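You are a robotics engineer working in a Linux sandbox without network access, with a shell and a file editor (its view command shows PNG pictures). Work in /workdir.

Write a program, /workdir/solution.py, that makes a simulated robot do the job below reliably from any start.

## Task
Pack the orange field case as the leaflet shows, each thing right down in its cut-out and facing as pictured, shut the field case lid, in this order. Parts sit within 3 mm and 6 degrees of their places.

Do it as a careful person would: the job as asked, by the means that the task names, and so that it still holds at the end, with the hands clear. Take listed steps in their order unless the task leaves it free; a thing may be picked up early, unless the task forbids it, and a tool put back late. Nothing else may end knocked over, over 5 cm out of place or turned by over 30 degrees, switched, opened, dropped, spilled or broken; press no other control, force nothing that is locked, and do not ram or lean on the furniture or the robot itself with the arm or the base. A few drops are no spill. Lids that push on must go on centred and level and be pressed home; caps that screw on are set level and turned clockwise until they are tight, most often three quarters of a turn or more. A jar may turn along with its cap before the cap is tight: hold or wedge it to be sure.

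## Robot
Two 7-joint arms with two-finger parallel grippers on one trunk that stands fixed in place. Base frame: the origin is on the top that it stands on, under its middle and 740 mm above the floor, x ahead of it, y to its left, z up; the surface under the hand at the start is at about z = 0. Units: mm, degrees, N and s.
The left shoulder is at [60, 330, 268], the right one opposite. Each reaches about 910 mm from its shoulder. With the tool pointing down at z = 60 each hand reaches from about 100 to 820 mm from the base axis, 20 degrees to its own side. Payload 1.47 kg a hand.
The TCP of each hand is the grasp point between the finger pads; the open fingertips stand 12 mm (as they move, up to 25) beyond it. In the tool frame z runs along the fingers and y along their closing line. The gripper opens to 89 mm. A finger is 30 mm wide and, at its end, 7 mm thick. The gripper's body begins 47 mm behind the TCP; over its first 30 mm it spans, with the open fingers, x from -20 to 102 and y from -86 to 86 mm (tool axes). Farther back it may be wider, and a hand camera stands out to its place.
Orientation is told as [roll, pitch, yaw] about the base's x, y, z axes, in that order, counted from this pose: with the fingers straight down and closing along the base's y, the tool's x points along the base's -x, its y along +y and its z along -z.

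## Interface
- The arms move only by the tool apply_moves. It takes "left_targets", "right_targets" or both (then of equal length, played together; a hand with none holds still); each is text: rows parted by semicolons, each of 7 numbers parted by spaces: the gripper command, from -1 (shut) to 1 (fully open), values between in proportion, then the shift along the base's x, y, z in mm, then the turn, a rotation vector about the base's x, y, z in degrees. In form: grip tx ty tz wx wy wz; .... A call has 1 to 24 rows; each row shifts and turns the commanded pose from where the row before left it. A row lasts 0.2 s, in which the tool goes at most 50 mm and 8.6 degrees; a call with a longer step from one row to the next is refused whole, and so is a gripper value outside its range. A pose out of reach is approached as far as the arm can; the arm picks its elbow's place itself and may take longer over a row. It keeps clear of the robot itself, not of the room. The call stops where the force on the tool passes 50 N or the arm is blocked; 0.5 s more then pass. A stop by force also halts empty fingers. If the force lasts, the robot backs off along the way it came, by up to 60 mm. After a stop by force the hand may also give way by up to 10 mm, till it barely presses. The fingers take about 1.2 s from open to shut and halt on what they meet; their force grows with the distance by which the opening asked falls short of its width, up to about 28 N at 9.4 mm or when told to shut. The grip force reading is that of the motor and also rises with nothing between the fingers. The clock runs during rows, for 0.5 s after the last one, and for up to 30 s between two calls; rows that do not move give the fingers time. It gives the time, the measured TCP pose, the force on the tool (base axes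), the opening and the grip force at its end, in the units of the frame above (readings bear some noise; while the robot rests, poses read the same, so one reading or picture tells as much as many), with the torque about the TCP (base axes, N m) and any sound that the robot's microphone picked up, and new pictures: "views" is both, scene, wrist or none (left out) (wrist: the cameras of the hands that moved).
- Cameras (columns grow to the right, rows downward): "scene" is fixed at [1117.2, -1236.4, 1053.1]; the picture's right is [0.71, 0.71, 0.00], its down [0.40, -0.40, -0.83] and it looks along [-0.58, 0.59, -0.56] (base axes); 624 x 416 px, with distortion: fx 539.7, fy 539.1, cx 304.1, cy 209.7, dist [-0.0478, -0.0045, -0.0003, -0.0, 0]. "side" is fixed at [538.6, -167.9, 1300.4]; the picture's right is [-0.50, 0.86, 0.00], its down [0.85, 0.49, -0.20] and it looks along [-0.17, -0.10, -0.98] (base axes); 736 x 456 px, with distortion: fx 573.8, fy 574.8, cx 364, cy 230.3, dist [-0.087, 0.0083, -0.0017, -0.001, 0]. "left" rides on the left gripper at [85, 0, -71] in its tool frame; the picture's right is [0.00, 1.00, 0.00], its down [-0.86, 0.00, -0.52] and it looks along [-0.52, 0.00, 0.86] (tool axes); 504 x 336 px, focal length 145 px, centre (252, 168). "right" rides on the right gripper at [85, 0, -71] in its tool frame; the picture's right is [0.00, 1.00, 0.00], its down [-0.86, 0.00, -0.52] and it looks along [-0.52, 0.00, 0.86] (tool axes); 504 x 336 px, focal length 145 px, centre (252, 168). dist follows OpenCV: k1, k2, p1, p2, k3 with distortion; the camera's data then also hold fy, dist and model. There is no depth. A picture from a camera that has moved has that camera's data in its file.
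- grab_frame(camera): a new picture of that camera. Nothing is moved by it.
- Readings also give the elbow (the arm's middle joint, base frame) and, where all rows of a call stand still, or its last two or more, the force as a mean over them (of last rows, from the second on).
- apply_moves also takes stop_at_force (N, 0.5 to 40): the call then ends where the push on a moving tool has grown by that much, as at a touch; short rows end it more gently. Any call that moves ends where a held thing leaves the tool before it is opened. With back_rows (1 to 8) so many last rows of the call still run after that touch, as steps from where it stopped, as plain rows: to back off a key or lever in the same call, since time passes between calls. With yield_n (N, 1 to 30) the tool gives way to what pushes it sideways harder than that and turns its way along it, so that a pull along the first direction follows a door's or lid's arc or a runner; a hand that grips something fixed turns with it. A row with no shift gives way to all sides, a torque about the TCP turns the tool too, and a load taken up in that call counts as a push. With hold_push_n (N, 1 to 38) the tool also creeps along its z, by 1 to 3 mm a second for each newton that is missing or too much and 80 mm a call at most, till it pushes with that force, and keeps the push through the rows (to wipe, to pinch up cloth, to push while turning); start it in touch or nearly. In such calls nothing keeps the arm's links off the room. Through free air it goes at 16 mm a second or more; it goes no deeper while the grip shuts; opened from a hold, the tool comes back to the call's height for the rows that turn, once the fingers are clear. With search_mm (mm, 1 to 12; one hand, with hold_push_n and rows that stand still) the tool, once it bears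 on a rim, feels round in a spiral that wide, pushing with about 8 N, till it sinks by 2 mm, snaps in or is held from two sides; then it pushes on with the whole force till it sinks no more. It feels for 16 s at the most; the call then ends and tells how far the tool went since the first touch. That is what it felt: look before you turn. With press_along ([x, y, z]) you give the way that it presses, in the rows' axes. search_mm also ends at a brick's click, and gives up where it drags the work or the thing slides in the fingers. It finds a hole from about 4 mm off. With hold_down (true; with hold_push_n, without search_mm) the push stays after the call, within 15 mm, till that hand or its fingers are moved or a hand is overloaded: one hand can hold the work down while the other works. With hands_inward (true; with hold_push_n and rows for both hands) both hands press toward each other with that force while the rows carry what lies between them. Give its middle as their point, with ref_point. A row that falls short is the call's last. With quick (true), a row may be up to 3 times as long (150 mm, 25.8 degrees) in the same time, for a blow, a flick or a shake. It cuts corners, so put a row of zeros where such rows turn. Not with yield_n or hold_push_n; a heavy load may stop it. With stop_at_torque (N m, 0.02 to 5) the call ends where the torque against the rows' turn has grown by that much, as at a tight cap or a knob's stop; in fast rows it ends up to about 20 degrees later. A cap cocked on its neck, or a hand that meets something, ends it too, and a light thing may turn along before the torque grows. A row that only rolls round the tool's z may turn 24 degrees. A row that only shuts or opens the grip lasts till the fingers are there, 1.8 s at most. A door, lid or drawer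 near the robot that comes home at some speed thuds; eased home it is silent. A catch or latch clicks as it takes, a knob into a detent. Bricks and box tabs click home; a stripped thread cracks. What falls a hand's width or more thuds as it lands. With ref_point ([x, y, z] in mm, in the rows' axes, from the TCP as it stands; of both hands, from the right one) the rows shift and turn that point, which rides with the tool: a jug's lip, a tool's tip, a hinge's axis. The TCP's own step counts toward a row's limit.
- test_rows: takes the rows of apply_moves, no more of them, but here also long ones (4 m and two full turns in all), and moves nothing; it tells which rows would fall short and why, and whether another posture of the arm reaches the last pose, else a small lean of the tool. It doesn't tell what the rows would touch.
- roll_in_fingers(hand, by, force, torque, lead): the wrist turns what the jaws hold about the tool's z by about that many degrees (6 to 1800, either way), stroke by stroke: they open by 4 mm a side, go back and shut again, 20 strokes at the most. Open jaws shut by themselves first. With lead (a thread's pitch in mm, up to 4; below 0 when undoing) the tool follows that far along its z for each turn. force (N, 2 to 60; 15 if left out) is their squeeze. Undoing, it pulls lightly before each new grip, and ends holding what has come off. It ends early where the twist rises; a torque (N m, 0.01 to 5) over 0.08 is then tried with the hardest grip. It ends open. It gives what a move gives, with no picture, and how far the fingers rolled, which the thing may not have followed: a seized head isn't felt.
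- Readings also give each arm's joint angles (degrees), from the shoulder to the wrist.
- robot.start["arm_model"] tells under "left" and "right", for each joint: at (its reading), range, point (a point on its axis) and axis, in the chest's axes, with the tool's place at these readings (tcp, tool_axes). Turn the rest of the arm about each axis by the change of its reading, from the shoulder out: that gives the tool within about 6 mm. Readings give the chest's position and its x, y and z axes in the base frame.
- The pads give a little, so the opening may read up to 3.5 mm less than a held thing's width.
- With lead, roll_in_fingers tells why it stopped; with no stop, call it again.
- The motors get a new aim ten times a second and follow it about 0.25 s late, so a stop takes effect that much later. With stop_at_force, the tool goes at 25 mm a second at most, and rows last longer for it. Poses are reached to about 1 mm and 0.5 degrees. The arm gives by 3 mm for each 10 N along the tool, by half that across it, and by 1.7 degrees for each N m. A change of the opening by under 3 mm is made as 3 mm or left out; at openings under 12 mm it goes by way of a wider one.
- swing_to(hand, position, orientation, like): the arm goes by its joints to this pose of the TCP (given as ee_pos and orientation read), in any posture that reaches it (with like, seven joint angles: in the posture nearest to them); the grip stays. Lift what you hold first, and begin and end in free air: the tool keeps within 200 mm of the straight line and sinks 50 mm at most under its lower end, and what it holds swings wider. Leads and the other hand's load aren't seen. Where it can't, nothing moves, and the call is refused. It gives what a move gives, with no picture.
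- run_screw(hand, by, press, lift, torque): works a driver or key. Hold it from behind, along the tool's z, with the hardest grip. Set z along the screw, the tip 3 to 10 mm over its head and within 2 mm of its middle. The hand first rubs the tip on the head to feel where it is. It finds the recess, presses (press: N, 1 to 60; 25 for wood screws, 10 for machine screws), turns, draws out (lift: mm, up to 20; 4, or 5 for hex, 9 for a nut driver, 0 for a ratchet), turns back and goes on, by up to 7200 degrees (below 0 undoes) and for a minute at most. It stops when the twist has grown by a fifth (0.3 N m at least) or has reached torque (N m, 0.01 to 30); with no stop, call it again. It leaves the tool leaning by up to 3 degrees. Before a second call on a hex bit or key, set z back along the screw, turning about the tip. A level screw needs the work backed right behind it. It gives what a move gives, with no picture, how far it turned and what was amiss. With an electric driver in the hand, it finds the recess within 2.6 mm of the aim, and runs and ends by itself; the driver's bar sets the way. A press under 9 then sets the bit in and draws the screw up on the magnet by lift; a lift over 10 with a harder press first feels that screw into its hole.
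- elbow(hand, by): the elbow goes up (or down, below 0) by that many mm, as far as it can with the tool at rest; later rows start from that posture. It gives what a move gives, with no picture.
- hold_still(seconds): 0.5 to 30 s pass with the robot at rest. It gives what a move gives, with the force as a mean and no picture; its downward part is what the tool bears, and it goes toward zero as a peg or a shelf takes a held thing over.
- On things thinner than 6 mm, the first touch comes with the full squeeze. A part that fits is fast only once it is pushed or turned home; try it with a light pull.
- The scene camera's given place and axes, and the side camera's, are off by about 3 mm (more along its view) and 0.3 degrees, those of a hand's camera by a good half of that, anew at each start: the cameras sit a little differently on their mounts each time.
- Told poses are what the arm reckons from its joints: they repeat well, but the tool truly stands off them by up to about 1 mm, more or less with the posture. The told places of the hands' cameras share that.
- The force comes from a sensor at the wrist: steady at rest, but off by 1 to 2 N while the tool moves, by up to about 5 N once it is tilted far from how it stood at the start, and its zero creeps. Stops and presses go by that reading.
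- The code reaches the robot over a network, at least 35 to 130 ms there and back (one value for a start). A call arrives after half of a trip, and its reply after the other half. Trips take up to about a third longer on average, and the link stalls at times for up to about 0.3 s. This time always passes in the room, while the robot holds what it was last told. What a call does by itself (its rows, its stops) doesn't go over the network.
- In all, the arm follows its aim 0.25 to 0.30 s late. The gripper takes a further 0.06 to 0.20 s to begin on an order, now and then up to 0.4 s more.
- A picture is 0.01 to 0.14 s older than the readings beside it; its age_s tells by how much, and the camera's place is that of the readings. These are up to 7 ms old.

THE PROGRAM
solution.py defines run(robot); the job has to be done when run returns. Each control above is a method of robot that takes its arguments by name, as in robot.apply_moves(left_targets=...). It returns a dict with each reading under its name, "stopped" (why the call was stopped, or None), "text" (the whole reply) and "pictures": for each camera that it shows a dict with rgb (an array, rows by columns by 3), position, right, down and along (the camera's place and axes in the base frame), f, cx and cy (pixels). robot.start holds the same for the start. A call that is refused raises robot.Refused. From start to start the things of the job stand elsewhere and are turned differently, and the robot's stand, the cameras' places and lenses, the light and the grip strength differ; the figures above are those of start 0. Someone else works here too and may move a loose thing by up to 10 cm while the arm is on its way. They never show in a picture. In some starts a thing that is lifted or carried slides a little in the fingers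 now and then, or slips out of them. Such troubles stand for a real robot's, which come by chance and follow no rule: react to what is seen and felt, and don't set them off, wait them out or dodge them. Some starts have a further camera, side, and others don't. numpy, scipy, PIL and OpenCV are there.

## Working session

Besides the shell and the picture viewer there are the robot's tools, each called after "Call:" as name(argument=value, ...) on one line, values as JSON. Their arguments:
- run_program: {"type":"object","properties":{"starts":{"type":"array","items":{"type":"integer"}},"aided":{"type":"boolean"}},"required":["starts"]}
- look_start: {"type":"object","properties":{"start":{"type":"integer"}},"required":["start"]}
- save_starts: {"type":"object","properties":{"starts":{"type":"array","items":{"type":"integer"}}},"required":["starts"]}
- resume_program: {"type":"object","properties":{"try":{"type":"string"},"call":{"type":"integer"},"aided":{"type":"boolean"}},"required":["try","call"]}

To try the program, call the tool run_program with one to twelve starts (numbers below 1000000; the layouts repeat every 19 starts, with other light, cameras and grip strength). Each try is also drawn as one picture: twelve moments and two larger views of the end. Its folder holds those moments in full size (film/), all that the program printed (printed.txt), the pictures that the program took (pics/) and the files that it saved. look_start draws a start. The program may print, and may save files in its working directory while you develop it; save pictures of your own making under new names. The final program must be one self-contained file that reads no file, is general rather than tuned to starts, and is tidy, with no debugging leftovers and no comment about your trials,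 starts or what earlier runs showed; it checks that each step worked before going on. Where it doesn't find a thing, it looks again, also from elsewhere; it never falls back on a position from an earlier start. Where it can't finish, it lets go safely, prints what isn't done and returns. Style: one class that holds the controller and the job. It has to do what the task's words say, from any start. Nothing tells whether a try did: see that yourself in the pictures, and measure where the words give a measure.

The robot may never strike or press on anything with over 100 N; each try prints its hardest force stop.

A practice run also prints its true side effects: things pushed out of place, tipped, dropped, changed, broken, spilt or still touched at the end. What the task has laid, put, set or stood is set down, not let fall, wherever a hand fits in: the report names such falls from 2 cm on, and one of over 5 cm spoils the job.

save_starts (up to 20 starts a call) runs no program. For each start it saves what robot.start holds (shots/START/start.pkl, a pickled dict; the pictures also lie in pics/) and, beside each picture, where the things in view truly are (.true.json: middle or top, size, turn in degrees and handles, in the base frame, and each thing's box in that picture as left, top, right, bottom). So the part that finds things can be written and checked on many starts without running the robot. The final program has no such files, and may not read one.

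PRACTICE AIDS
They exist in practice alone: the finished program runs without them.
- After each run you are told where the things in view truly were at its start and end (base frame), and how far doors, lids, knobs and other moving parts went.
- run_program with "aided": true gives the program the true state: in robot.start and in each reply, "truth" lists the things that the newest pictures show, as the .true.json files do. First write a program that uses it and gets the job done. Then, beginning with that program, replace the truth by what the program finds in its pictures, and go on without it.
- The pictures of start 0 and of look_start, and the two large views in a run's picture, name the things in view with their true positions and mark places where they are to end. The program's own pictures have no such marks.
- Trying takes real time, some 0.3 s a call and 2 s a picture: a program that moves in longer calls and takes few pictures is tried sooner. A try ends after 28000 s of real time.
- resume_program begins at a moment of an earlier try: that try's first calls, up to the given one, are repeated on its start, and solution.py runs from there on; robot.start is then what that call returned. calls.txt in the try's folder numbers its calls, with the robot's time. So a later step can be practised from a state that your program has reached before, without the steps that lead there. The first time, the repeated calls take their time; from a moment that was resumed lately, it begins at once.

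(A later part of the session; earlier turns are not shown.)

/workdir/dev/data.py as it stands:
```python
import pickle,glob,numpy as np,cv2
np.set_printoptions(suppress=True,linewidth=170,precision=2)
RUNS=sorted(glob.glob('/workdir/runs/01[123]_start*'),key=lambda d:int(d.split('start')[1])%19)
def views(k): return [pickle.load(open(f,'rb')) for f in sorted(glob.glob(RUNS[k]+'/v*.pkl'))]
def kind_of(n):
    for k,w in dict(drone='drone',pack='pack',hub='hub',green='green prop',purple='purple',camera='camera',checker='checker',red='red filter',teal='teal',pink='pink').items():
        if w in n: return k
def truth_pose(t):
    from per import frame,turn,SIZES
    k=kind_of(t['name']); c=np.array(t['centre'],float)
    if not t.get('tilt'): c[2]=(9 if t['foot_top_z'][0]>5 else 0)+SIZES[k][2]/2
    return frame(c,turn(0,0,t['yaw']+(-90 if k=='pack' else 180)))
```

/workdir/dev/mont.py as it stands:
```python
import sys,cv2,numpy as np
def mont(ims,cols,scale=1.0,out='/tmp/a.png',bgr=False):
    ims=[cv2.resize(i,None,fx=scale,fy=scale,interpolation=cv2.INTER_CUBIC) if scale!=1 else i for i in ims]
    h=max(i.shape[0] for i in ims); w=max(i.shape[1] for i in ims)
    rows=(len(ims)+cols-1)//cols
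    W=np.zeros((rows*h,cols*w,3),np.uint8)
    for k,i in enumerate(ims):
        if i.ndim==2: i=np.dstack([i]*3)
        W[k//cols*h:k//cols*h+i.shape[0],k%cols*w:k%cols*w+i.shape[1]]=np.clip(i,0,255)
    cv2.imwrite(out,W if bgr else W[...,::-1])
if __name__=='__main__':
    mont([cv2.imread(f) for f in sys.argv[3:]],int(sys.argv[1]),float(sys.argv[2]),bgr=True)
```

View /tmp/a.png

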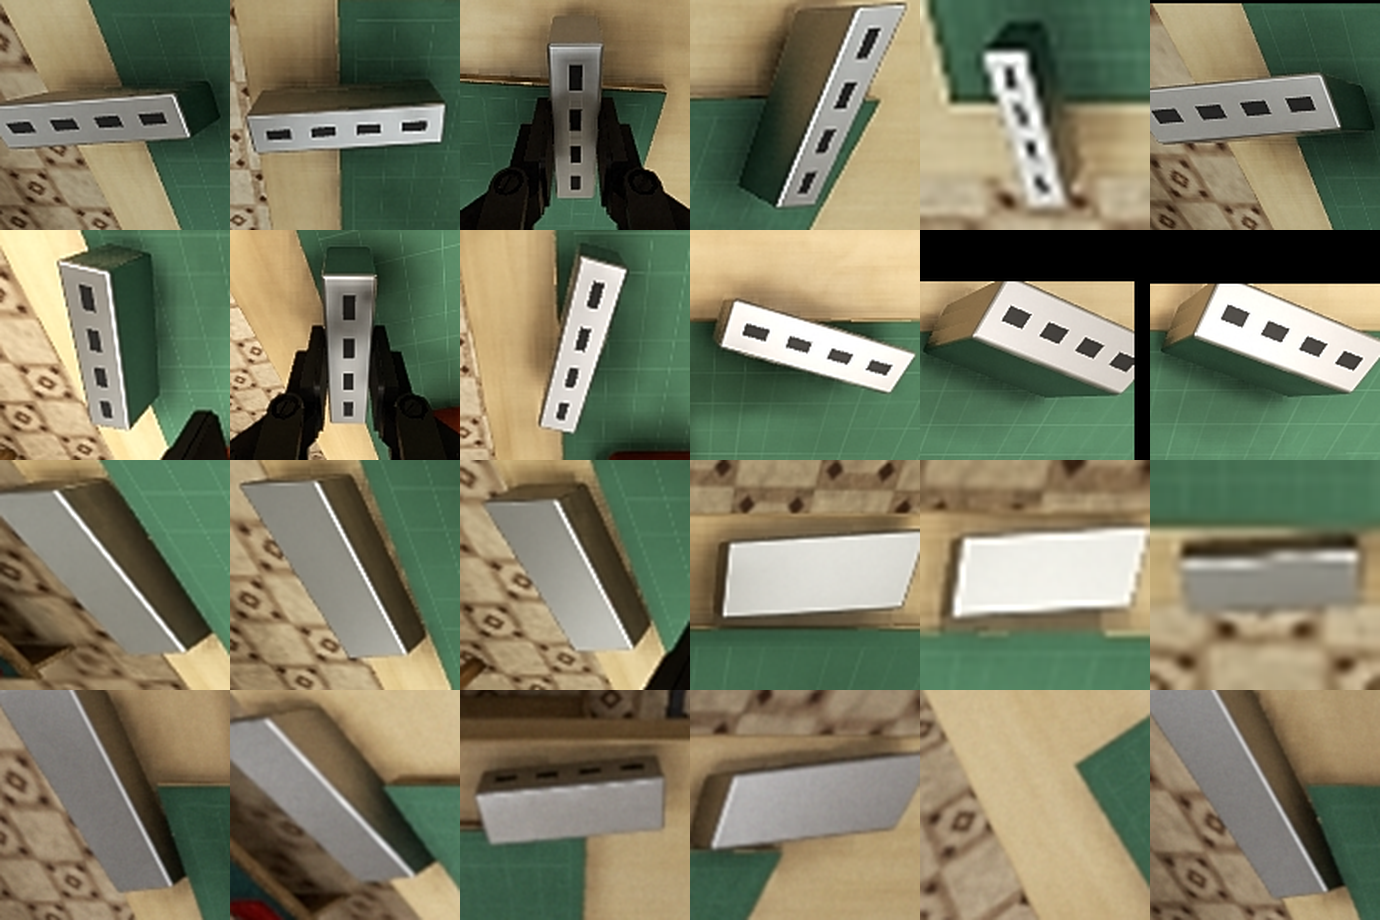

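Call:
run_program(starts=[1019,1020,1021,1022,1023,1024,1025,52003,77715,310456,648210,905127], aided=false)

```text
start 1019: the program ran to its end; ended at 1129 s after 799 calls; force stops 0; side effects: none; picture: runs/024_start1019/film.png
truly, at the start (base frame, mm): folded travel drone middle [225.0, -525.0, 28.0], turned 90.0 degrees; spare flight pack middle [309.0, -609.0, 27.0], turned 131.0 degrees; spare flight pack middle [325.0, -553.0, 27.0], turned 90.0 degrees; spare flight pack middle [303.0, -503.0, 27.0], turned 80.0 degrees; spare flight pack middle [421.0, -459.0, 27.0], turned -134.0 degrees; green propeller box middle [215.0, 15.0, 28.0], turned 90.0 degrees; purple propeller box middle [270.0, 15.0, 28.0], turned 90.0 degrees; white action camera middle [347.0, -64.0, 30.0], turned -89.0 degrees; yellow cell checker middle [351.0, 71.0, 27.0], turned -113.0 degrees; red filter pot middle [445.0, 13.0, 28.0], turned 119.0 degrees; teal filter pot middle [431.0, 114.0, 28.0], turned -101.0 degrees; pink filter pot middle [292.0, 136.0, 28.0], turned -4.0 degrees; silver charging hub middle [441.0, -611.0, 27.0], turned 88.0 degrees; field case lid middle [168.0, -250.0, 156.0], turned to 102.0 degrees (shut 0.0, open 102.0)
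truly, at the end (base frame, mm): folded travel drone middle [256.0, -326.0, 50.0], turned 90.0 degrees; spare flight pack middle [334.0, -262.0, 49.0], turned 90.0 degrees; spare flight pack middle [335.0, -299.0, 49.0], turned 90.0 degrees; spare flight pack middle [335.0, -376.0, 49.0], turned 90.0 degrees; spare flight pack middle [335.0, -337.0, 49.0], turned 90.0 degrees; green propeller box middle [240.0, -174.0, 50.0], turned 90.0 degrees; purple propeller box middle [280.0, -173.0, 50.0], turned -90.0 degrees; white action camera middle [328.0, -203.0, 52.0], turned 90.0 degrees; yellow cell checker middle [328.0, -139.0, 49.0], turned 90.0 degrees; red filter pot middle [386.0, -216.0, 50.0], turned 83.0 degrees; teal filter pot middle [386.0, -172.0, 50.0], turned -49.0 degrees; pink filter pot middle [386.0, -129.0, 50.0], turned 33.0 degrees; silver charging hub middle [401.0, -319.0, 49.0], turned -90.0 degrees; field case lid middle [322.0, -250.0, 75.0], turned to -0.0 degrees (shut 0.0, open 102.0); orange field case middle [332.0, -250.0, 31.0], turned 90.0 degrees; green kit board middle [320.0, -250.0, 5.0], turned 90.0 degrees
truly, parts that move: field case lid turns from 0 (shut) to 102 (open) degrees: 102 at the start, -0 to 102 on the way, -0 at the end
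Trying again, as the fingers lost their hold
Trying again, as the fingers lost their hold
Trying again, as the fingers lost their hold
The case is packed and its lid is latched.

start 1020: the program ran to its end; ended at 938 s after 639 calls; force stops 0; side effects: none; picture: runs/024_start1020/film.png
truly, at the start (base frame, mm): folded travel drone middle [325.0, -525.0, 28.0], turned 90.0 degrees; spare flight pack middle [434.0, -604.0, 27.0], turned -106.0 degrees; spare flight pack middle [425.0, -553.0, 27.0], turned 90.0 degrees; spare flight pack middle [425.0, -501.0, 27.0], turned 90.0 degrees; spare flight pack middle [403.0, -451.0, 27.0], turned 95.0 degrees; green propeller box middle [312.0, -70.0, 28.0], turned -5.0 degrees; purple propeller box middle [370.0, 15.0, 28.0], turned 90.0 degrees; white action camera middle [346.0, 100.0, 30.0], turned -170.0 degrees; yellow cell checker middle [435.0, 60.0, 27.0], turned 90.0 degrees; red filter pot middle [577.0, 67.0, 19.0], turned 15.0 degrees; teal filter pot middle [535.0, 0.0, 28.0], turned -155.0 degrees; pink filter pot middle [432.0, -16.0, 28.0], turned -117.0 degrees; silver charging hub middle [573.0, -543.0, 25.0], turned -116.0 degrees; field case lid middle [268.0, -250.0, 156.0], turned to 102.0 degrees (shut 0.0, open 102.0); orange field case middle [432.0, -250.0, 31.0], turned 90.0 degrees; green kit board middle [420.0, -250.0, 5.0], turned 90.0 degrees
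truly, at the end (base frame, mm): folded travel drone middle [357.0, -326.0, 50.0], turned 90.0 degrees; spare flight pack middle [435.0, -262.0, 49.0], turned 90.0 degrees; spare flight pack middle [435.0, -300.0, 49.0], turned 90.0 degrees; spare flight pack middle [435.0, -337.0, 49.0], turned 90.0 degrees; spare flight pack middle [435.0, -376.0, 49.0], turned 91.0 degrees; green propeller box middle [340.0, -174.0, 50.0], turned 90.0 degrees; purple propeller box middle [381.0, -174.0, 50.0], turned 90.0 degrees; white action camera middle [428.0, -204.0, 52.0], turned 90.0 degrees; yellow cell checker middle [428.0, -140.0, 49.0], turned 90.0 degrees; red filter pot middle [486.0, -216.0, 50.0], turned 18.0 degrees; teal filter pot middle [486.0, -173.0, 50.0], turned -96.0 degrees; pink filter pot middle [487.0, -130.0, 50.0], turned -64.0 degrees; silver charging hub middle [502.0, -319.0, 49.0], turned -89.0 degrees; field case lid middle [422.0, -250.0, 75.0], turned to -0.0 degrees (shut 0.0, open 102.0); orange field case middle [432.0, -250.0, 31.0], turned 90.0 degrees; green kit board middle [420.0, -250.0, 5.0], turned 90.0 degrees
truly, parts that move: field case lid turns from 0 (shut) to 102 (open) degrees: 102 at the start, -0 to 102 on the way, -0 at the end
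The case is packed and its lid is latched.

start 1021: the program ran to its end; ended at 987 s after 673 calls; force stops 0; side effects: none; picture: runs/024_start1021/film.png
truly, at the start (base frame, mm): folded travel drone middle [225.0, -525.0, 28.0], turned 90.0 degrees; spare flight pack middle [325.0, -605.0, 27.0], turned 90.0 degrees; spare flight pack middle [325.0, -553.0, 27.0], turned 90.0 degrees; spare flight pack middle [347.0, -500.0, 27.0], turned -55.0 degrees; spare flight pack middle [325.0, -449.0, 27.0], turned 90.0 degrees; green propeller box middle [215.0, 15.0, 28.0], turned 90.0 degrees; purple propeller box middle [270.0, 15.0, 28.0], turned 90.0 degrees; white action camera middle [335.0, -25.0, 30.0], turned 90.0 degrees; yellow cell checker middle [356.0, 85.0, 27.0], turned -71.0 degrees; red filter pot middle [476.0, -20.0, 19.0], turned -10.0 degrees; teal filter pot middle [385.0, 174.0, 14.0], turned -5.0 degrees; pink filter pot middle [440.0, 71.0, 28.0], turned -8.0 degrees; silver charging hub middle [482.0, -590.0, 18.0], turned 90.0 degrees; field case lid middle [168.0, -250.0, 156.0], turned to 102.0 degrees (shut 0.0, open 102.0); orange field case middle [332.0, -250.0, 31.0], turned 90.0 degrees
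truly, at the end (base frame, mm): folded travel drone middle [257.0, -327.0, 50.0], turned 90.0 degrees; spare flight pack middle [335.0, -262.0, 49.0], turned 90.0 degrees; spare flight pack middle [336.0, -300.0, 49.0], turned 90.0 degrees; spare flight pack middle [335.0, -338.0, 49.0], turned 90.0 degrees; spare flight pack middle [335.0, -376.0, 49.0], turned 90.0 degrees; green propeller box middle [240.0, -173.0, 50.0], turned 90.0 degrees; purple propeller box middle [281.0, -174.0, 50.0], turned 90.0 degrees; white action camera middle [329.0, -205.0, 52.0], turned 90.0 degrees; yellow cell checker middle [329.0, -141.0, 49.0], turned 90.0 degrees; red filter pot middle [387.0, -216.0, 50.0], turned -28.0 degrees; teal filter pot middle [386.0, -173.0, 50.0], turned 24.0 degrees; pink filter pot middle [387.0, -130.0, 50.0], turned 57.0 degrees; silver charging hub middle [401.0, -320.0, 49.0], turned -90.0 degrees; field case lid middle [322.0, -250.0, 75.0], turned to -0.0 degrees (shut 0.0, open 102.0); orange field case middle [333.0, -250.0, 31.0], turned 90.0 degrees; green kit board middle [320.0, -250.0, 5.0], turned 90.0 degrees
truly, parts that move: field case lid turns from 0 (shut) to 102 (open) degrees: 102 at the start, -0 to 102 on the way, -0 at the end
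The case is packed and its lid is latched.

start 1022: the program ran to its end; ended at 882 s after 625 calls; force stops 0; side effects: none; picture: runs/024_start1022/film.png
truly, at the start (base frame, mm): folded travel drone middle [325.0, -525.0, 28.0], turned 90.0 degrees; spare flight pack middle [425.0, -605.0, 27.0], turned 90.0 degrees; spare flight pack middle [425.0, -553.0, 27.0], turned 90.0 degrees; spare flight pack middle [425.0, -501.0, 27.0], turned 90.0 degrees; spare flight pack middle [544.0, -461.0, 27.0], turned -5.0 degrees; green propeller box middle [487.0, 154.0, 25.0], turned 145.0 degrees; purple propeller box middle [370.0, 15.0, 28.0], turned 90.0 degrees; white action camera middle [577.0, -44.0, 26.0], turned 129.0 degrees; yellow cell checker middle [447.0, 46.0, 27.0], turned -98.0 degrees; red filter pot middle [376.0, 112.0, 28.0], turned -29.0 degrees; teal filter pot middle [589.0, 13.0, 14.0], turned 89.0 degrees; pink filter pot middle [513.0, 67.0, 28.0], turned 82.0 degrees; silver charging hub middle [532.0, -551.0, 27.0], turned -22.0 degrees; field case lid middle [268.0, -250.0, 156.0], turned to 102.0 degrees (shut 0.0, open 102.0); orange field case middle [432.0, -250.0, 31.0], turned 90.0 degrees; field case leaflet middle [81.0, -623.0, 133.0], turned 88.0 degrees
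truly, at the end (base frame, mm): folded travel drone middle [358.0, -326.0, 50.0], turned 90.0 degrees; spare flight pack middle [436.0, -262.0, 49.0], turned 90.0 degrees; spare flight pack middle [435.0, -299.0, 49.0], turned 90.0 degrees; spare flight pack middle [435.0, -376.0, 49.0], turned 90.0 degrees; spare flight pack middle [436.0, -338.0, 49.0], turned 90.0 degrees; green propeller box middle [341.0, -175.0, 50.0], turned -90.0 degrees; purple propeller box middle [381.0, -173.0, 50.0], turned 90.0 degrees; white action camera middle [429.0, -204.0, 52.0], turned 90.0 degrees; yellow cell checker middle [429.0, -140.0, 49.0], turned 90.0 degrees; red filter pot middle [485.0, -216.0, 50.0], turned -63.0 degrees; teal filter pot middle [486.0, -174.0, 50.0], turned 78.0 degrees; pink filter pot middle [487.0, -130.0, 50.0], turned 138.0 degrees; silver charging hub middle [501.0, -320.0, 49.0], turned -91.0 degrees; field case lid middle [422.0, -250.0, 75.0], turned to -0.0 degrees (shut 0.0, open 102.0); orange field case middle [433.0, -250.0, 31.0], turned 90.0 degrees; green kit board middle [420.0, -250.0, 5.0], turned 90.0 degrees
truly, parts that move: field case lid turns from 0 (shut) to 102 (open) degrees: 102 at the start, -0 to 102 on the way, -0 at the end
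The case is packed and its lid is latched.

start 1023: the program ran to its end; ended at 1173 s after 829 calls; force stops 0; side effects: none; picture: runs/024_start1023/film.png
truly, at the start (base frame, mm): folded travel drone middle [311.0, -626.0, 28.0], turned -176.0 degrees; spare flight pack middle [425.0, -605.0, 27.0], turned 90.0 degrees; spare flight pack middle [425.0, -553.0, 27.0], turned 90.0 degrees; spare flight pack middle [425.0, -501.0, 27.0], turned 90.0 degrees; spare flight pack middle [527.0, -452.0, 27.0], turned 155.0 degrees; green propeller box middle [315.0, 15.0, 28.0], turned 90.0 degrees; purple propeller box middle [370.0, 15.0, 28.0], turned 90.0 degrees; white action camera middle [589.0, -52.0, 14.0], turned -93.0 degrees; yellow cell checker middle [435.0, 107.0, 27.0], turned 153.0 degrees; red filter pot middle [582.0, -176.0, 19.0], turned 164.0 degrees; teal filter pot middle [556.0, 121.0, 28.0], turned -175.0 degrees; pink filter pot middle [482.0, 25.0, 28.0], turned 82.0 degrees; silver charging hub middle [577.0, -579.0, 24.0], turned 57.0 degrees; field case lid middle [268.0, -250.0, 156.0], turned to 102.0 degrees (shut 0.0, open 102.0); orange field case middle [432.0, -250.0, 31.0], turned 90.0 degrees
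truly, at the end (base frame, mm): folded travel drone middle [358.0, -326.0, 50.0], turned 90.0 degrees; spare flight pack middle [435.0, -262.0, 49.0], turned 90.0 degrees; spare flight pack middle [435.0, -300.0, 49.0], turned 90.0 degrees; spare flight pack middle [435.0, -338.0, 49.0], turned 90.0 degrees; spare flight pack middle [435.0, -377.0, 49.0], turned 90.0 degrees; green propeller box middle [340.0, -173.0, 50.0], turned 90.0 degrees; purple propeller box middle [380.0, -173.0, 50.0], turned 91.0 degrees; white action camera middle [428.0, -205.0, 52.0], turned 90.0 degrees; yellow cell checker middle [428.0, -140.0, 49.0], turned 90.0 degrees; red filter pot middle [487.0, -217.0, 50.0], turned 164.0 degrees; teal filter pot middle [487.0, -173.0, 50.0], turned -40.0 degrees; pink filter pot middle [486.0, -131.0, 50.0], turned 135.0 degrees; silver charging hub middle [501.0, -320.0, 49.0], turned -90.0 degrees; field case lid middle [422.0, -250.0, 75.0], turned to -0.0 degrees (shut 0.0, open 102.0); orange field case middle [432.0, -250.0, 31.0], turned 90.0 degrees; green kit board middle [420.0, -250.0, 5.0], turned 90.0 degrees
truly, parts that move: field case lid turns from 0 (shut) to 102 (open) degrees: 102 at the start, -0 to 102 on the way, -0 at the end
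Trying again, as the fingers lost their hold
Trying again, as the pack is no longer where it was
Trying again, as the fingers lost their hold
Trying again, as the fingers lost their hold
Trying again, as the fingers lost their hold
The case is packed and its lid is latched.

start 1024: the program ran to its end; ended at 1114 s after 761 calls; force stops 0; side effects: none; picture: runs/024_start1024/film.png
truly, at the start (base frame, mm): folded travel drone middle [275.0, -525.0, 28.0], turned 90.0 degrees; spare flight pack middle [409.0, -607.0, 27.0], turned 111.0 degrees; spare flight pack middle [375.0, -553.0, 27.0], turned 90.0 degrees; spare flight pack middle [375.0, -501.0, 27.0], turned 90.0 degrees; spare flight pack middle [505.0, -442.0, 27.0], turned 112.0 degrees; green propeller box middle [274.0, -33.0, 28.0], turned -91.0 degrees; purple propeller box middle [320.0, 15.0, 28.0], turned 90.0 degrees; white action camera middle [542.0, 8.0, 14.0], turned 109.0 degrees; yellow cell checker middle [394.0, 4.0, 27.0], turned -160.0 degrees; red filter pot middle [411.0, 135.0, 28.0], turned -144.0 degrees; teal filter pot middle [349.0, 125.0, 28.0], turned -149.0 degrees; pink filter pot middle [533.0, 114.0, 14.0], turned 88.0 degrees; silver charging hub middle [531.0, -245.0, 18.0], turned -88.0 degrees; field case lid middle [218.0, -250.0, 156.0], turned to 102.0 degrees (shut 0.0, open 102.0); orange field case middle [382.0, -250.0, 31.0], turned 90.0 degrees; green kit board middle [370.0, -250.0, 5.0], turned 90.0 degrees
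truly, at the end (base frame, mm): folded travel drone middle [308.0, -326.0, 50.0], turned 90.0 degrees; spare flight pack middle [384.0, -262.0, 49.0], turned 90.0 degrees; spare flight pack middle [386.0, -300.0, 49.0], turned 90.0 degrees; spare flight pack middle [386.0, -376.0, 49.0], turned 90.0 degrees; spare flight pack middle [385.0, -338.0, 49.0], turned 90.0 degrees; green propeller box middle [290.0, -174.0, 50.0], turned -90.0 degrees; purple propeller box middle [330.0, -174.0, 50.0], turned 90.0 degrees; white action camera middle [378.0, -205.0, 52.0], turned 90.0 degrees; yellow cell checker middle [379.0, -141.0, 49.0], turned 90.0 degrees; red filter pot middle [436.0, -216.0, 50.0], turned -171.0 degrees; teal filter pot middle [436.0, -172.0, 50.0], turned -130.0 degrees; pink filter pot middle [436.0, -130.0, 50.0], turned 158.0 degrees; silver charging hub middle [451.0, -321.0, 49.0], turned -90.0 degrees; field case lid middle [372.0, -250.0, 75.0], turned to -0.0 degrees (shut 0.0, open 102.0); orange field case middle [382.0, -250.0, 31.0], turned 90.0 degrees; green kit board middle [370.0, -250.0, 5.0], turned 90.0 degrees
truly, parts that move: field case lid turns from 0 (shut) to 102 (open) degrees: 102 at the start, -0 to 102 on the way, -0 at the end
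The case is packed and its lid is latched.

start 1025: the program ran to its end; ended at 1483 s after 980 calls; force stops 1, the hardest at 50 N; side effects: none; picture: runs/024_start1025/film.png
truly, at the start (base frame, mm): folded travel drone middle [325.0, -525.0, 28.0], turned 90.0 degrees; spare flight pack middle [425.0, -605.0, 27.0], turned 90.0 degrees; spare flight pack middle [425.0, -553.0, 27.0], turned 90.0 degrees; spare flight pack middle [425.0, -501.0, 27.0], turned 90.0 degrees; spare flight pack middle [425.0, -449.0, 27.0], turned 90.0 degrees; green propeller box middle [315.0, 15.0, 28.0], turned 90.0 degrees; purple propeller box middle [373.0, 99.0, 28.0], turned -74.0 degrees; white action camera middle [399.0, -57.0, 30.0], turned 68.0 degrees; yellow cell checker middle [435.0, 60.0, 27.0], turned 90.0 degrees; red filter pot middle [540.0, 171.0, 14.0], turned -176.0 degrees; teal filter pot middle [438.0, 136.0, 28.0], turned 116.0 degrees; pink filter pot middle [525.0, 26.0, 28.0], turned -84.0 degrees; silver charging hub middle [526.0, -449.0, 27.0], turned 35.0 degrees; field case lid middle [268.0, -250.0, 156.0], turned to 102.0 degrees (shut 0.0, open 102.0); orange field case middle [432.0, -250.0, 31.0], turned 90.0 degrees; field case leaflet middle [55.0, -623.0, 133.0], turned 87.0 degrees
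truly, at the end (base frame, mm): folded travel drone middle [361.0, -329.0, 50.0], turned 88.0 degrees; spare flight pack middle [440.0, -268.0, 49.0], turned 88.0 degrees; spare flight pack middle [439.0, -305.0, 49.0], turned 88.0 degrees; spare flight pack middle [438.0, -343.0, 49.0], turned 88.0 degrees; spare flight pack middle [438.0, -382.0, 49.0], turned 88.0 degrees; green propeller box middle [347.0, -177.0, 50.0], turned 88.0 degrees; purple propeller box middle [387.0, -178.0, 50.0], turned -92.0 degrees; white action camera middle [435.0, -209.0, 52.0], turned 88.0 degrees; yellow cell checker middle [436.0, -145.0, 49.0], turned 88.0 degrees; red filter pot middle [492.0, -223.0, 50.0], turned 102.0 degrees; teal filter pot middle [495.0, -180.0, 50.0], turned 163.0 degrees; pink filter pot middle [494.0, -137.0, 50.0], turned -27.0 degrees; silver charging hub middle [505.0, -327.0, 49.0], turned 88.0 degrees; field case lid middle [428.0, -255.0, 75.0], turned to -0.0 degrees (shut 0.0, open 102.0); orange field case middle [438.0, -255.0, 31.0], turned 88.0 degrees; green kit board middle [420.0, -250.0, 5.0], turned 90.0 degrees
truly, parts that move: field case lid turns from 0 (shut) to 102 (open) degrees: 102 at the start, -0 to 102 on the way, -0 at the end
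Trying again, as the fingers did not close on the pack as they should
Trying again, as the pack is no longer where it was
Trying again, as the fingers did not close on the pack as they should
Trying again, as the pack is no longer where it was
Trying again, as the fingers did not close on the pack as they should
Trying again, as the pack is no longer where it was
Trying again, as the fingers did not close on the pack as they should
Trying again, as the pack is no longer where it was
The case is packed and its lid is latched.

start 52003: the program ran to its end; ended at 1200 s after 823 calls; force stops 0; side effects: none; picture: runs/024_start52003/film.png
truly, at the start (base frame, mm): folded travel drone middle [225.0, -525.0, 28.0], turned 90.0 degrees; spare flight pack middle [304.0, -606.0, 27.0], turned -77.0 degrees; spare flight pack middle [325.0, -553.0, 27.0], turned 90.0 degrees; spare flight pack middle [325.0, -501.0, 27.0], turned 90.0 degrees; spare flight pack middle [325.0, -449.0, 27.0], turned 90.0 degrees; green propeller box middle [215.0, 15.0, 28.0], turned 90.0 degrees; purple propeller box middle [270.0, 15.0, 28.0], turned 90.0 degrees; white action camera middle [481.0, 74.0, 25.0], turned 9.0 degrees; yellow cell checker middle [344.0, 70.0, 27.0], turned 29.0 degrees; red filter pot middle [327.0, -46.0, 28.0], turned 5.0 degrees; teal filter pot middle [265.0, 139.0, 28.0], turned 138.0 degrees; pink filter pot middle [480.0, -90.0, 19.0], turned 75.0 degrees; silver charging hub middle [443.0, -462.0, 27.0], turned 149.0 degrees; field case lid middle [168.0, -250.0, 156.0], turned to 102.0 degrees (shut 0.0, open 102.0); orange field case middle [332.0, -250.0, 31.0], turned 90.0 degrees; green kit board middle [320.0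, -250.0, 5.0], turned 90.0 degrees
truly, at the end (base frame, mm): folded travel drone middle [258.0, -326.0, 50.0], turned 90.0 degrees; spare flight pack middle [336.0, -262.0, 49.0], turned 90.0 degrees; spare flight pack middle [336.0, -300.0, 49.0], turned 90.0 degrees; spare flight pack middle [335.0, -337.0, 49.0], turned 90.0 degrees; spare flight pack middle [335.0, -376.0, 49.0], turned 90.0 degrees; green propeller box middle [240.0, -175.0, 50.0], turned 90.0 degrees; purple propeller box middle [280.0, -174.0, 50.0], turned 90.0 degrees; white action camera middle [328.0, -204.0, 52.0], turned 90.0 degrees; yellow cell checker middle [329.0, -140.0, 49.0], turned 90.0 degrees; red filter pot middle [387.0, -216.0, 50.0], turned -47.0 degrees; teal filter pot middle [387.0, -173.0, 50.0], turned 172.0 degrees; pink filter pot middle [386.0, -129.0, 50.0], turned 162.0 degrees; silver charging hub middle [402.0, -320.0, 49.0], turned -90.0 degrees; field case lid middle [322.0, -250.0, 75.0], turned to -0.0 degrees (shut 0.0, open 102.0); orange field case middle [332.0, -250.0, 31.0], turned 90.0 degrees; green kit board middle [320.0, -250.0, 5.0], turned 90.0 degrees
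truly, parts that move: field case lid turns from 0 (shut) to 102 (open) degrees: 102 at the start, -0 to 102 on the way, -0 at the end
Trying again, as the fingers lost their hold
Trying again, as the fingers lost their hold
Trying again, as the fingers lost their hold
Trying again, as the fingers lost their hold
Trying again, as the fingers lost their hold
The case is packed and its lid is latched.

start 77715: the program ran to its end; ended at 1281 s after 899 calls; force stops 0; side effects: none; picture: runs/024_start77715/film.png
truly, at the start (base frame, mm): folded travel drone middle [225.0, -525.0, 28.0], turned 90.0 degrees; spare flight pack middle [325.0, -605.0, 27.0], turned 90.0 degrees; spare flight pack middle [325.0, -553.0, 27.0], turned 90.0 degrees; spare flight pack middle [325.0, -501.0, 27.0], turned 90.0 degrees; spare flight pack middle [325.0, -449.0, 27.0], turned 90.0 degrees; green propeller box middle [457.0, 177.0, 11.0], turned 178.0 degrees; purple propeller box middle [273.0, 65.0, 28.0], turned -113.0 degrees; white action camera middle [276.0, -43.0, 30.0], turned -81.0 degrees; yellow cell checker middle [335.0, 60.0, 27.0], turned 90.0 degrees; red filter pot middle [485.0, 20.0, 14.0], turned 89.0 degrees; teal filter pot middle [343.0, 130.0, 28.0], turned 73.0 degrees; pink filter pot middle [388.0, 1.0, 28.0], turned 118.0 degrees; silver charging hub middle [448.0, -496.0, 27.0], turned -104.0 degrees; field case lid middle [168.0, -250.0, 156.0], turned to 102.0 degrees (shut 0.0, open 102.0); orange field case middle [332.0, -250.0, 31.0], turned 90.0 degrees; green kit board middle [320.0, -250.0, 5.0], turned 90.0 degrees
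truly, at the end (base frame, mm): folded travel drone middle [258.0, -325.0, 50.0], turned 90.0 degrees; spare flight pack middle [336.0, -300.0, 49.0], turned 91.0 degrees; spare flight pack middle [335.0, -261.0, 49.0], turned 91.0 degrees; spare flight pack middle [335.0, -338.0, 49.0], turned 90.0 degrees; spare flight pack middle [335.0, -375.0, 49.0], turned 90.0 degrees; green propeller box middle [240.0, -175.0, 50.0], turned 90.0 degrees; purple propeller box middle [280.0, -175.0, 50.0], turned -90.0 degrees; white action camera middle [329.0, -203.0, 52.0], turned 90.0 degrees; yellow cell checker middle [327.0, -141.0, 49.0], turned 90.0 degrees; red filter pot middle [387.0, -215.0, 50.0], turned 29.0 degrees; teal filter pot middle [386.0, -173.0, 50.0], turned 91.0 degrees; pink filter pot middle [385.0, -130.0, 50.0], turned 143.0 degrees; silver charging hub middle [400.0, -320.0, 49.0], turned 90.0 degrees; field case lid middle [322.0, -250.0, 75.0], turned to -0.0 degrees (shut 0.0, open 102.0); orange field case middle [332.0, -250.0, 31.0], turned 90.0 degrees; green kit board middle [320.0, -250.0, 5.0], turned 90.0 degrees
truly, parts that move: field case lid turns from 0 (shut) to 102 (open) degrees: 102 at the start, 0 to 102 on the way, -0 at the end
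Trying again, as the fingers lost their hold
The case is packed and its lid is latched.

start 310456: the program ran to its end; ended at 937 s after 649 calls; force stops 0; side effects: none; picture: runs/024_start310456/film.png
truly, at the start (base frame, mm): folded travel drone middle [325.0, -525.0, 28.0], turned 90.0 degrees; spare flight pack middle [425.0, -605.0, 27.0], turned 90.0 degrees; spare flight pack middle [425.0, -553.0, 27.0], turned 90.0 degrees; spare flight pack middle [425.0, -501.0, 27.0], turned 90.0 degrees; spare flight pack middle [544.0, -461.0, 27.0], turned -5.0 degrees; green propeller box middle [487.0, 154.0, 25.0], turned 145.0 degrees; purple propeller box middle [370.0, 15.0, 28.0], turned 90.0 degrees; white action camera middle [577.0, -44.0, 26.0], turned 129.0 degrees; yellow cell checker middle [447.0, 46.0, 27.0], turned -98.0 degrees; red filter pot middle [376.0, 112.0, 28.0], turned -29.0 degrees; teal filter pot middle [589.0, 13.0, 14.0], turned 89.0 degrees; pink filter pot middle [513.0, 67.0, 28.0], turned 82.0 degrees; silver charging hub middle [532.0, -551.0, 27.0], turned -22.0 degrees; field case lid middle [268.0, -250.0, 156.0], turned to 102.0 degrees (shut 0.0, open 102.0)
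truly, at the end (base frame, mm): folded travel drone middle [358.0, -326.0, 50.0], turned 90.0 degrees; spare flight pack middle [436.0, -261.0, 49.0], turned 90.0 degrees; spare flight pack middle [435.0, -300.0, 49.0], turned 90.0 degrees; spare flight pack middle [435.0, -375.0, 49.0], turned 90.0 degrees; spare flight pack middle [436.0, -338.0, 49.0], turned 90.0 degrees; green propeller box middle [341.0, -173.0, 50.0], turned -90.0 degrees; purple propeller box middle [381.0, -174.0, 50.0], turned 90.0 degrees; white action camera middle [428.0, -204.0, 52.0], turned 90.0 degrees; yellow cell checker middle [429.0, -139.0, 49.0], turned 90.0 degrees; red filter pot middle [487.0, -216.0, 50.0], turned -94.0 degrees; teal filter pot middle [487.0, -173.0, 50.0], turned 71.0 degrees; pink filter pot middle [487.0, -130.0, 50.0], turned 126.0 degrees; silver charging hub middle [502.0, -319.0, 49.0], turned -90.0 degrees; field case lid middle [422.0, -250.0, 75.0], turned to -0.0 degrees (shut 0.0, open 102.0); orange field case middle [432.0, -250.0, 31.0], turned 90.0 degrees; green kit board middle [420.0, -250.0, 5.0], turned 90.0 degrees
truly, parts that move: field case lid turns from 0 (shut) to 102 (open) degrees: 102 at the start, 0 to 102 on the way, -0 at the end
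The case is packed and its lid is latched.

start 648210: the program ran to its end; ended at 512 s after 345 calls; force stops 0; side effects: none; picture: runs/024_start648210/film.png
truly, at the start (base frame, mm): folded travel drone middle [325.0, -525.0, 28.0], turned 90.0 degrees; spare flight pack middle [425.0, -605.0, 27.0], turned 90.0 degrees; spare flight pack middle [425.0, -553.0, 27.0], turned 90.0 degrees; spare flight pack middle [425.0, -501.0, 27.0], turned 90.0 degrees; spare flight pack middle [425.0, -449.0, 27.0], turned 90.0 degrees; green propeller box middle [315.0, 15.0, 28.0], turned 90.0 degrees; purple propeller box middle [368.0, 47.0, 28.0], turned 110.0 degrees; white action camera middle [398.0, -62.0, 30.0], turned -135.0 degrees; yellow cell checker middle [447.0, 47.0, 27.0], turned 17.0 degrees; red filter pot middle [475.0, 170.0, 14.0], turned 176.0 degrees; teal filter pot middle [582.0, -77.0, 19.0], turned 94.0 degrees; pink filter pot middle [541.0, 81.0, 28.0], turned 47.0 degrees; silver charging hub middle [554.0, -461.0, 27.0], turned 117.0 degrees; field case lid middle [268.0, -250.0, 156.0], turned to 102.0 degrees (shut 0.0, open 102.0); orange field case middle [432.0, -250.0, 31.0], turned 90.0 degrees; green kit board middle [420.0, -250.0, 5.0], turned 90.0 degrees
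truly, at the end (base frame, mm): folded travel drone middle [325.0, -525.0, 28.0], turned 90.0 degrees; spare flight pack middle [425.0, -605.0, 27.0], turned 90.0 degrees; spare flight pack middle [425.0, -553.0, 27.0], turned 90.0 degrees; spare flight pack middle [425.0, -501.0, 27.0], turned 90.0 degrees; spare flight pack middle [425.0, -449.0, 27.0], turned 90.0 degrees; green propeller box middle [315.0, 15.0, 28.0], turned 90.0 degrees; purple propeller box middle [368.0, 47.0, 28.0], turned 110.0 degrees; white action camera middle [398.0, -62.0, 30.0], turned -135.0 degrees; yellow cell checker middle [447.0, 47.0, 27.0], turned 17.0 degrees; red filter pot middle [475.0, 170.0, 14.0], turned 176.0 degrees; teal filter pot middle [582.0, -77.0, 19.0], turned 94.0 degrees; pink filter pot middle [541.0, 81.0, 28.0], turned 47.0 degrees; silver charging hub middle [554.0, -461.0, 27.0], turned 117.0 degrees; field case lid middle [268.0, -250.0, 156.0], turned to 102.0 degrees (shut 0.0, open 102.0); orange field case middle [432.0, -250.0, 31.0], turned 90.0 degrees; green kit board middle [420.0, -250.0, 5.0], turned 90.0 degrees
truly, parts that move: field case lid turns from 0 (shut) to 102 (open) degrees: 102 at the start, 102 to 102 on the way, 102 at the end
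Trying again, as the drone is not to be found
Trying again, as the drone is not to be found
Trying again, as the drone is not to be found
Trying again, as the drone is not to be found
Stopped, as the drone could not be packed. The lid is not latched. Not packed: drone, pack, pack, pack, pack, hub, green box, purple box, camera, checker, red pot, teal pot, pink pot.

start 905127: the program ran to its end; ended at 1180 s after 761 calls; force stops 0; side effects: none; picture: runs/024_start905127/film.png
truly, at the start (base frame, mm): folded travel drone middle [225.0, -525.0, 28.0], turned 90.0 degrees; spare flight pack middle [325.0, -605.0, 27.0], turned 90.0 degrees; spare flight pack middle [325.0, -553.0, 27.0], turned 90.0 degrees; spare flight pack middle [325.0, -501.0, 27.0], turned 90.0 degrees; spare flight pack middle [325.0, -449.0, 27.0], turned 90.0 degrees; green propeller box middle [457.0, 177.0, 11.0], turned 178.0 degrees; purple propeller box middle [273.0, 65.0, 28.0], turned -113.0 degrees; white action camera middle [276.0, -43.0, 30.0], turned -81.0 degrees; yellow cell checker middle [335.0, 60.0, 27.0], turned 90.0 degrees; red filter pot middle [485.0, 20.0, 14.0], turned 89.0 degrees; teal filter pot middle [343.0, 130.0, 28.0], turned 73.0 degrees; pink filter pot middle [388.0, 1.0, 28.0], turned 118.0 degrees; silver charging hub middle [448.0, -496.0, 27.0], turned -104.0 degrees; field case lid middle [168.0, -250.0, 156.0], turned to 102.0 degrees (shut 0.0, open 102.0)
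truly, at the end (base frame, mm): folded travel drone middle [258.0, -327.0, 50.0], turned 90.0 degrees; spare flight pack middle [335.0, -262.0, 49.0], turned 90.0 degrees; spare flight pack middle [335.0, -300.0, 49.0], turned 90.0 degrees; spare flight pack middle [335.0, -339.0, 49.0], turned 90.0 degrees; spare flight pack middle [336.0, -376.0, 49.0], turned 90.0 degrees; green propeller box middle [240.0, -175.0, 50.0], turned 91.0 degrees; purple propeller box middle [281.0, -174.0, 50.0], turned -90.0 degrees; white action camera middle [329.0, -204.0, 52.0], turned 90.0 degrees; yellow cell checker middle [329.0, -140.0, 49.0], turned 90.0 degrees; red filter pot middle [387.0, -216.0, 50.0], turned 43.0 degrees; teal filter pot middle [387.0, -174.0, 50.0], turned 125.0 degrees; pink filter pot middle [387.0, -130.0, 50.0], turned 174.0 degrees; silver charging hub middle [401.0, -320.0, 49.0], turned 90.0 degrees; field case lid middle [322.0, -250.0, 75.0], turned to -0.0 degrees (shut 0.0, open 102.0); orange field case middle [333.0, -250.0, 31.0], turned 90.0 degrees; green kit board middle [320.0, -250.0, 5.0], turned 90.0 degrees
truly, parts that move: field case lid turns from 0 (shut) to 102 (open) degrees: 102 at the start, -0 to 102 on the way, -0 at the end
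Trying again, as the red pot is no longer where it was
The case is packed and its lid is latched.
```

```bash
cd /workdir; python - <<'E'
from PIL import Image
import glob
fs=sorted(glob.glob('/workdir/runs/024_start648210/pics/*_right.png'))
print(len(fs))
fs=[fs[i] for i in (1,2,5,7,8,9)]
W=Image.new('RGB',(504*3,336*2))
for i,f in enumerate(fs): W.paste(Image.open(f),(i%3*504,i//3*336))
W.save('/tmp/a.png'); print([f.split('/')[-1][:3] for f in fs])
E
cat dev/rig.py dev/rv.py; cat runs/024_start648210/pics/005_right.json
```

```text
144
['004', '006', '020', '025', '027', '029']
import glob,time,types,sys
from data import *
from mont import mont
src=''.join(open(f).read() for f in sorted(glob.glob('/workdir/src/[0-9]_*.py')))
open('/tmp/built.py','w').write(src); sys.path.insert(0,'/tmp')
from built import *
START=pickle.load(open('/workdir/shots/0/start.pkl','rb'))
CAL=pickle.load(open('/workdir/dev/cal.pkl','rb'))
NAME={'green':'green box','purple':'purple box','red':'red pot','teal':'teal pot','pink':'pink pot'}
def kname(n):
    k=kind_of(n); return NAME.get(k,k)
def setup(k):
    s=Packer(types.SimpleNamespace(start=START)); s.case,s.mount=CAL[k]; s.board=s.case.copy(); s.dbg=[]
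    V=views(k); W=[s.make_view(p,p['tool'],p['width']) for p in V]
    for p,w in zip(V,W): w.tag=p['tag']; w.truth=p['truth']
    s.balance_white(W[1:5]); s.off=s.case[:3,3]-np.round(s.case[:3,3],-1)
    return s,W
def true_of(s,W,kind,pose):
    T=[t for w in W for t in w.truth if kname(t['name'])==kind and 'size' in t]
    return min(T,key=lambda t:np.linalg.norm(np.array(t['centre'])-pose[:3,3]))
def err(s,t,kind,pose):
    d=pose[:3,3]-s.off-t['centre']; tilt=np.degrees(np.arccos(np.clip(pose[2,2],-1,1)))
    yaw=np.degrees(np.arctan2(pose[1,0],pose[0,0]))-t['yaw']-(-90 if kind=='pack' else 180)
    per=180 if kind in('hub','green box','purple box') else 360
    yaw=0 if 'pot' in kind else (yaw+per/2)%per-per/2
    return d,tilt-t.get('tilt',0),yaw
def draw(s,v,things,sc=2):
    im=cv2.resize(255*(v.rgb/255)**.8,None,fx=sc,fy=sc,interpolation=cv2.INTER_CUBIC).clip(0,255).astype(np.uint8)
    for kind,pose in things:
        h=s.models[kind].half; C=lattice([-1,1],[-1,1],[-1,1]); uv=(s.project(v,carry(pose,C*h))+.5)*sc-.5
        for i in range(8):
            for j in range(i):
                if abs(C[i]-C[j]).sum()==2: cv2.line(im,tuple(np.round(uv[i]*16).astype(int)),tuple(np.round(uv[j]*16).astype(int)),(255,0,0) if C[i,0]+C[j,0]==2 and C[i,2]+C[j,2]==2 else (255,255,0) if C[i,2]+C[j,2]==2 else (0,255,255),1,cv2.LINE_AA,4)
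    return im
PAL=dict(mat=(20,70,40),wood=(110,90,60),orange=(255,120,0),black=(0,0,0),white=(255,255,255),cream=(255,240,160),olive=(150,190,150),blue=(60,120,255),green=(0,255,0),purple=(160,0,255),yellow=(255,255,0),red=(255,0,0),teal=(0,220,220),pink=(255,130,200))
def classes(s,v):
    e=s.evidence(v).reshape(len(COLOURS),*v.free.shape); im=np.array([PAL[c] for c in COLOURS],float)[e.argmax(0)]; im[e.max(0)<=0]=(90,90,110); return im
from rig import *
def load(run,n):
    d=pickle.load(open('/workdir/runs/%s/v%03d.pkl'%(run,n),'rb'))
    s=load.s=getattr(load,'s',None) or Packer(types.SimpleNamespace(start=START))
    s.case,s.board,s.mount,s.white=d['case'],d['board'],d['mount'],d['white']; s.now.update(d['now'])
    s.things=[Record(**t) for t in d['things']]
    v=Record(**d['view']); v.rgb=v.rgb.astype(np.float32); v.shares=None; s.mask_gripper(v); v.tag=d['tag']; v.truth=d['truth']; v.time=d['time']
    s.held=None
    if d['held']:
        h=Record(**d['held']); c=[t for t in s.things if t.kind==h.thing and t.slot is None and t.pose is not None]
        h.thing=min(c,key=lambda t:np.linalg.norm(t.pose-h.origin)); s.held=h
    return s,v
def count(run): return len(glob.glob('/workdir/runs/%s/v*.pkl'%run))
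def tags(run): return [pickle.load(open('/workdir/runs/%s/v%03d.pkl'%(run,n),'rb'))['tag'] for n in range(1,count(run)+1)]
def crop(s,v,centre,r=60,sc=4,pts=None,dots=None):
    c=np.round(s.project(v,centre)).astype(int); o=c-r
    M=np.array([[sc,0,(.5-o[0])*sc-.5],[0,sc,(.5-o[1])*sc-.5]],float)
    im=cv2.warpAffine(255*(v.rgb/255)**.8,M,(2*r*sc,2*r*sc),flags=cv2.INTER_CUBIC).clip(0,255).astype(np.uint8)
    for P,col in ((pts,(255,0,0)),(dots,(255,255,0))):
        if P is not None:
            for p in P: cv2.circle(im,tuple(np.round((M[:,:2]@p+M[:,2])*16).astype(int)),16,col,-1,cv2.LINE_AA,4)
    return imcat: runs/024_start648210/pics/005_right.json: No such file or directory
```

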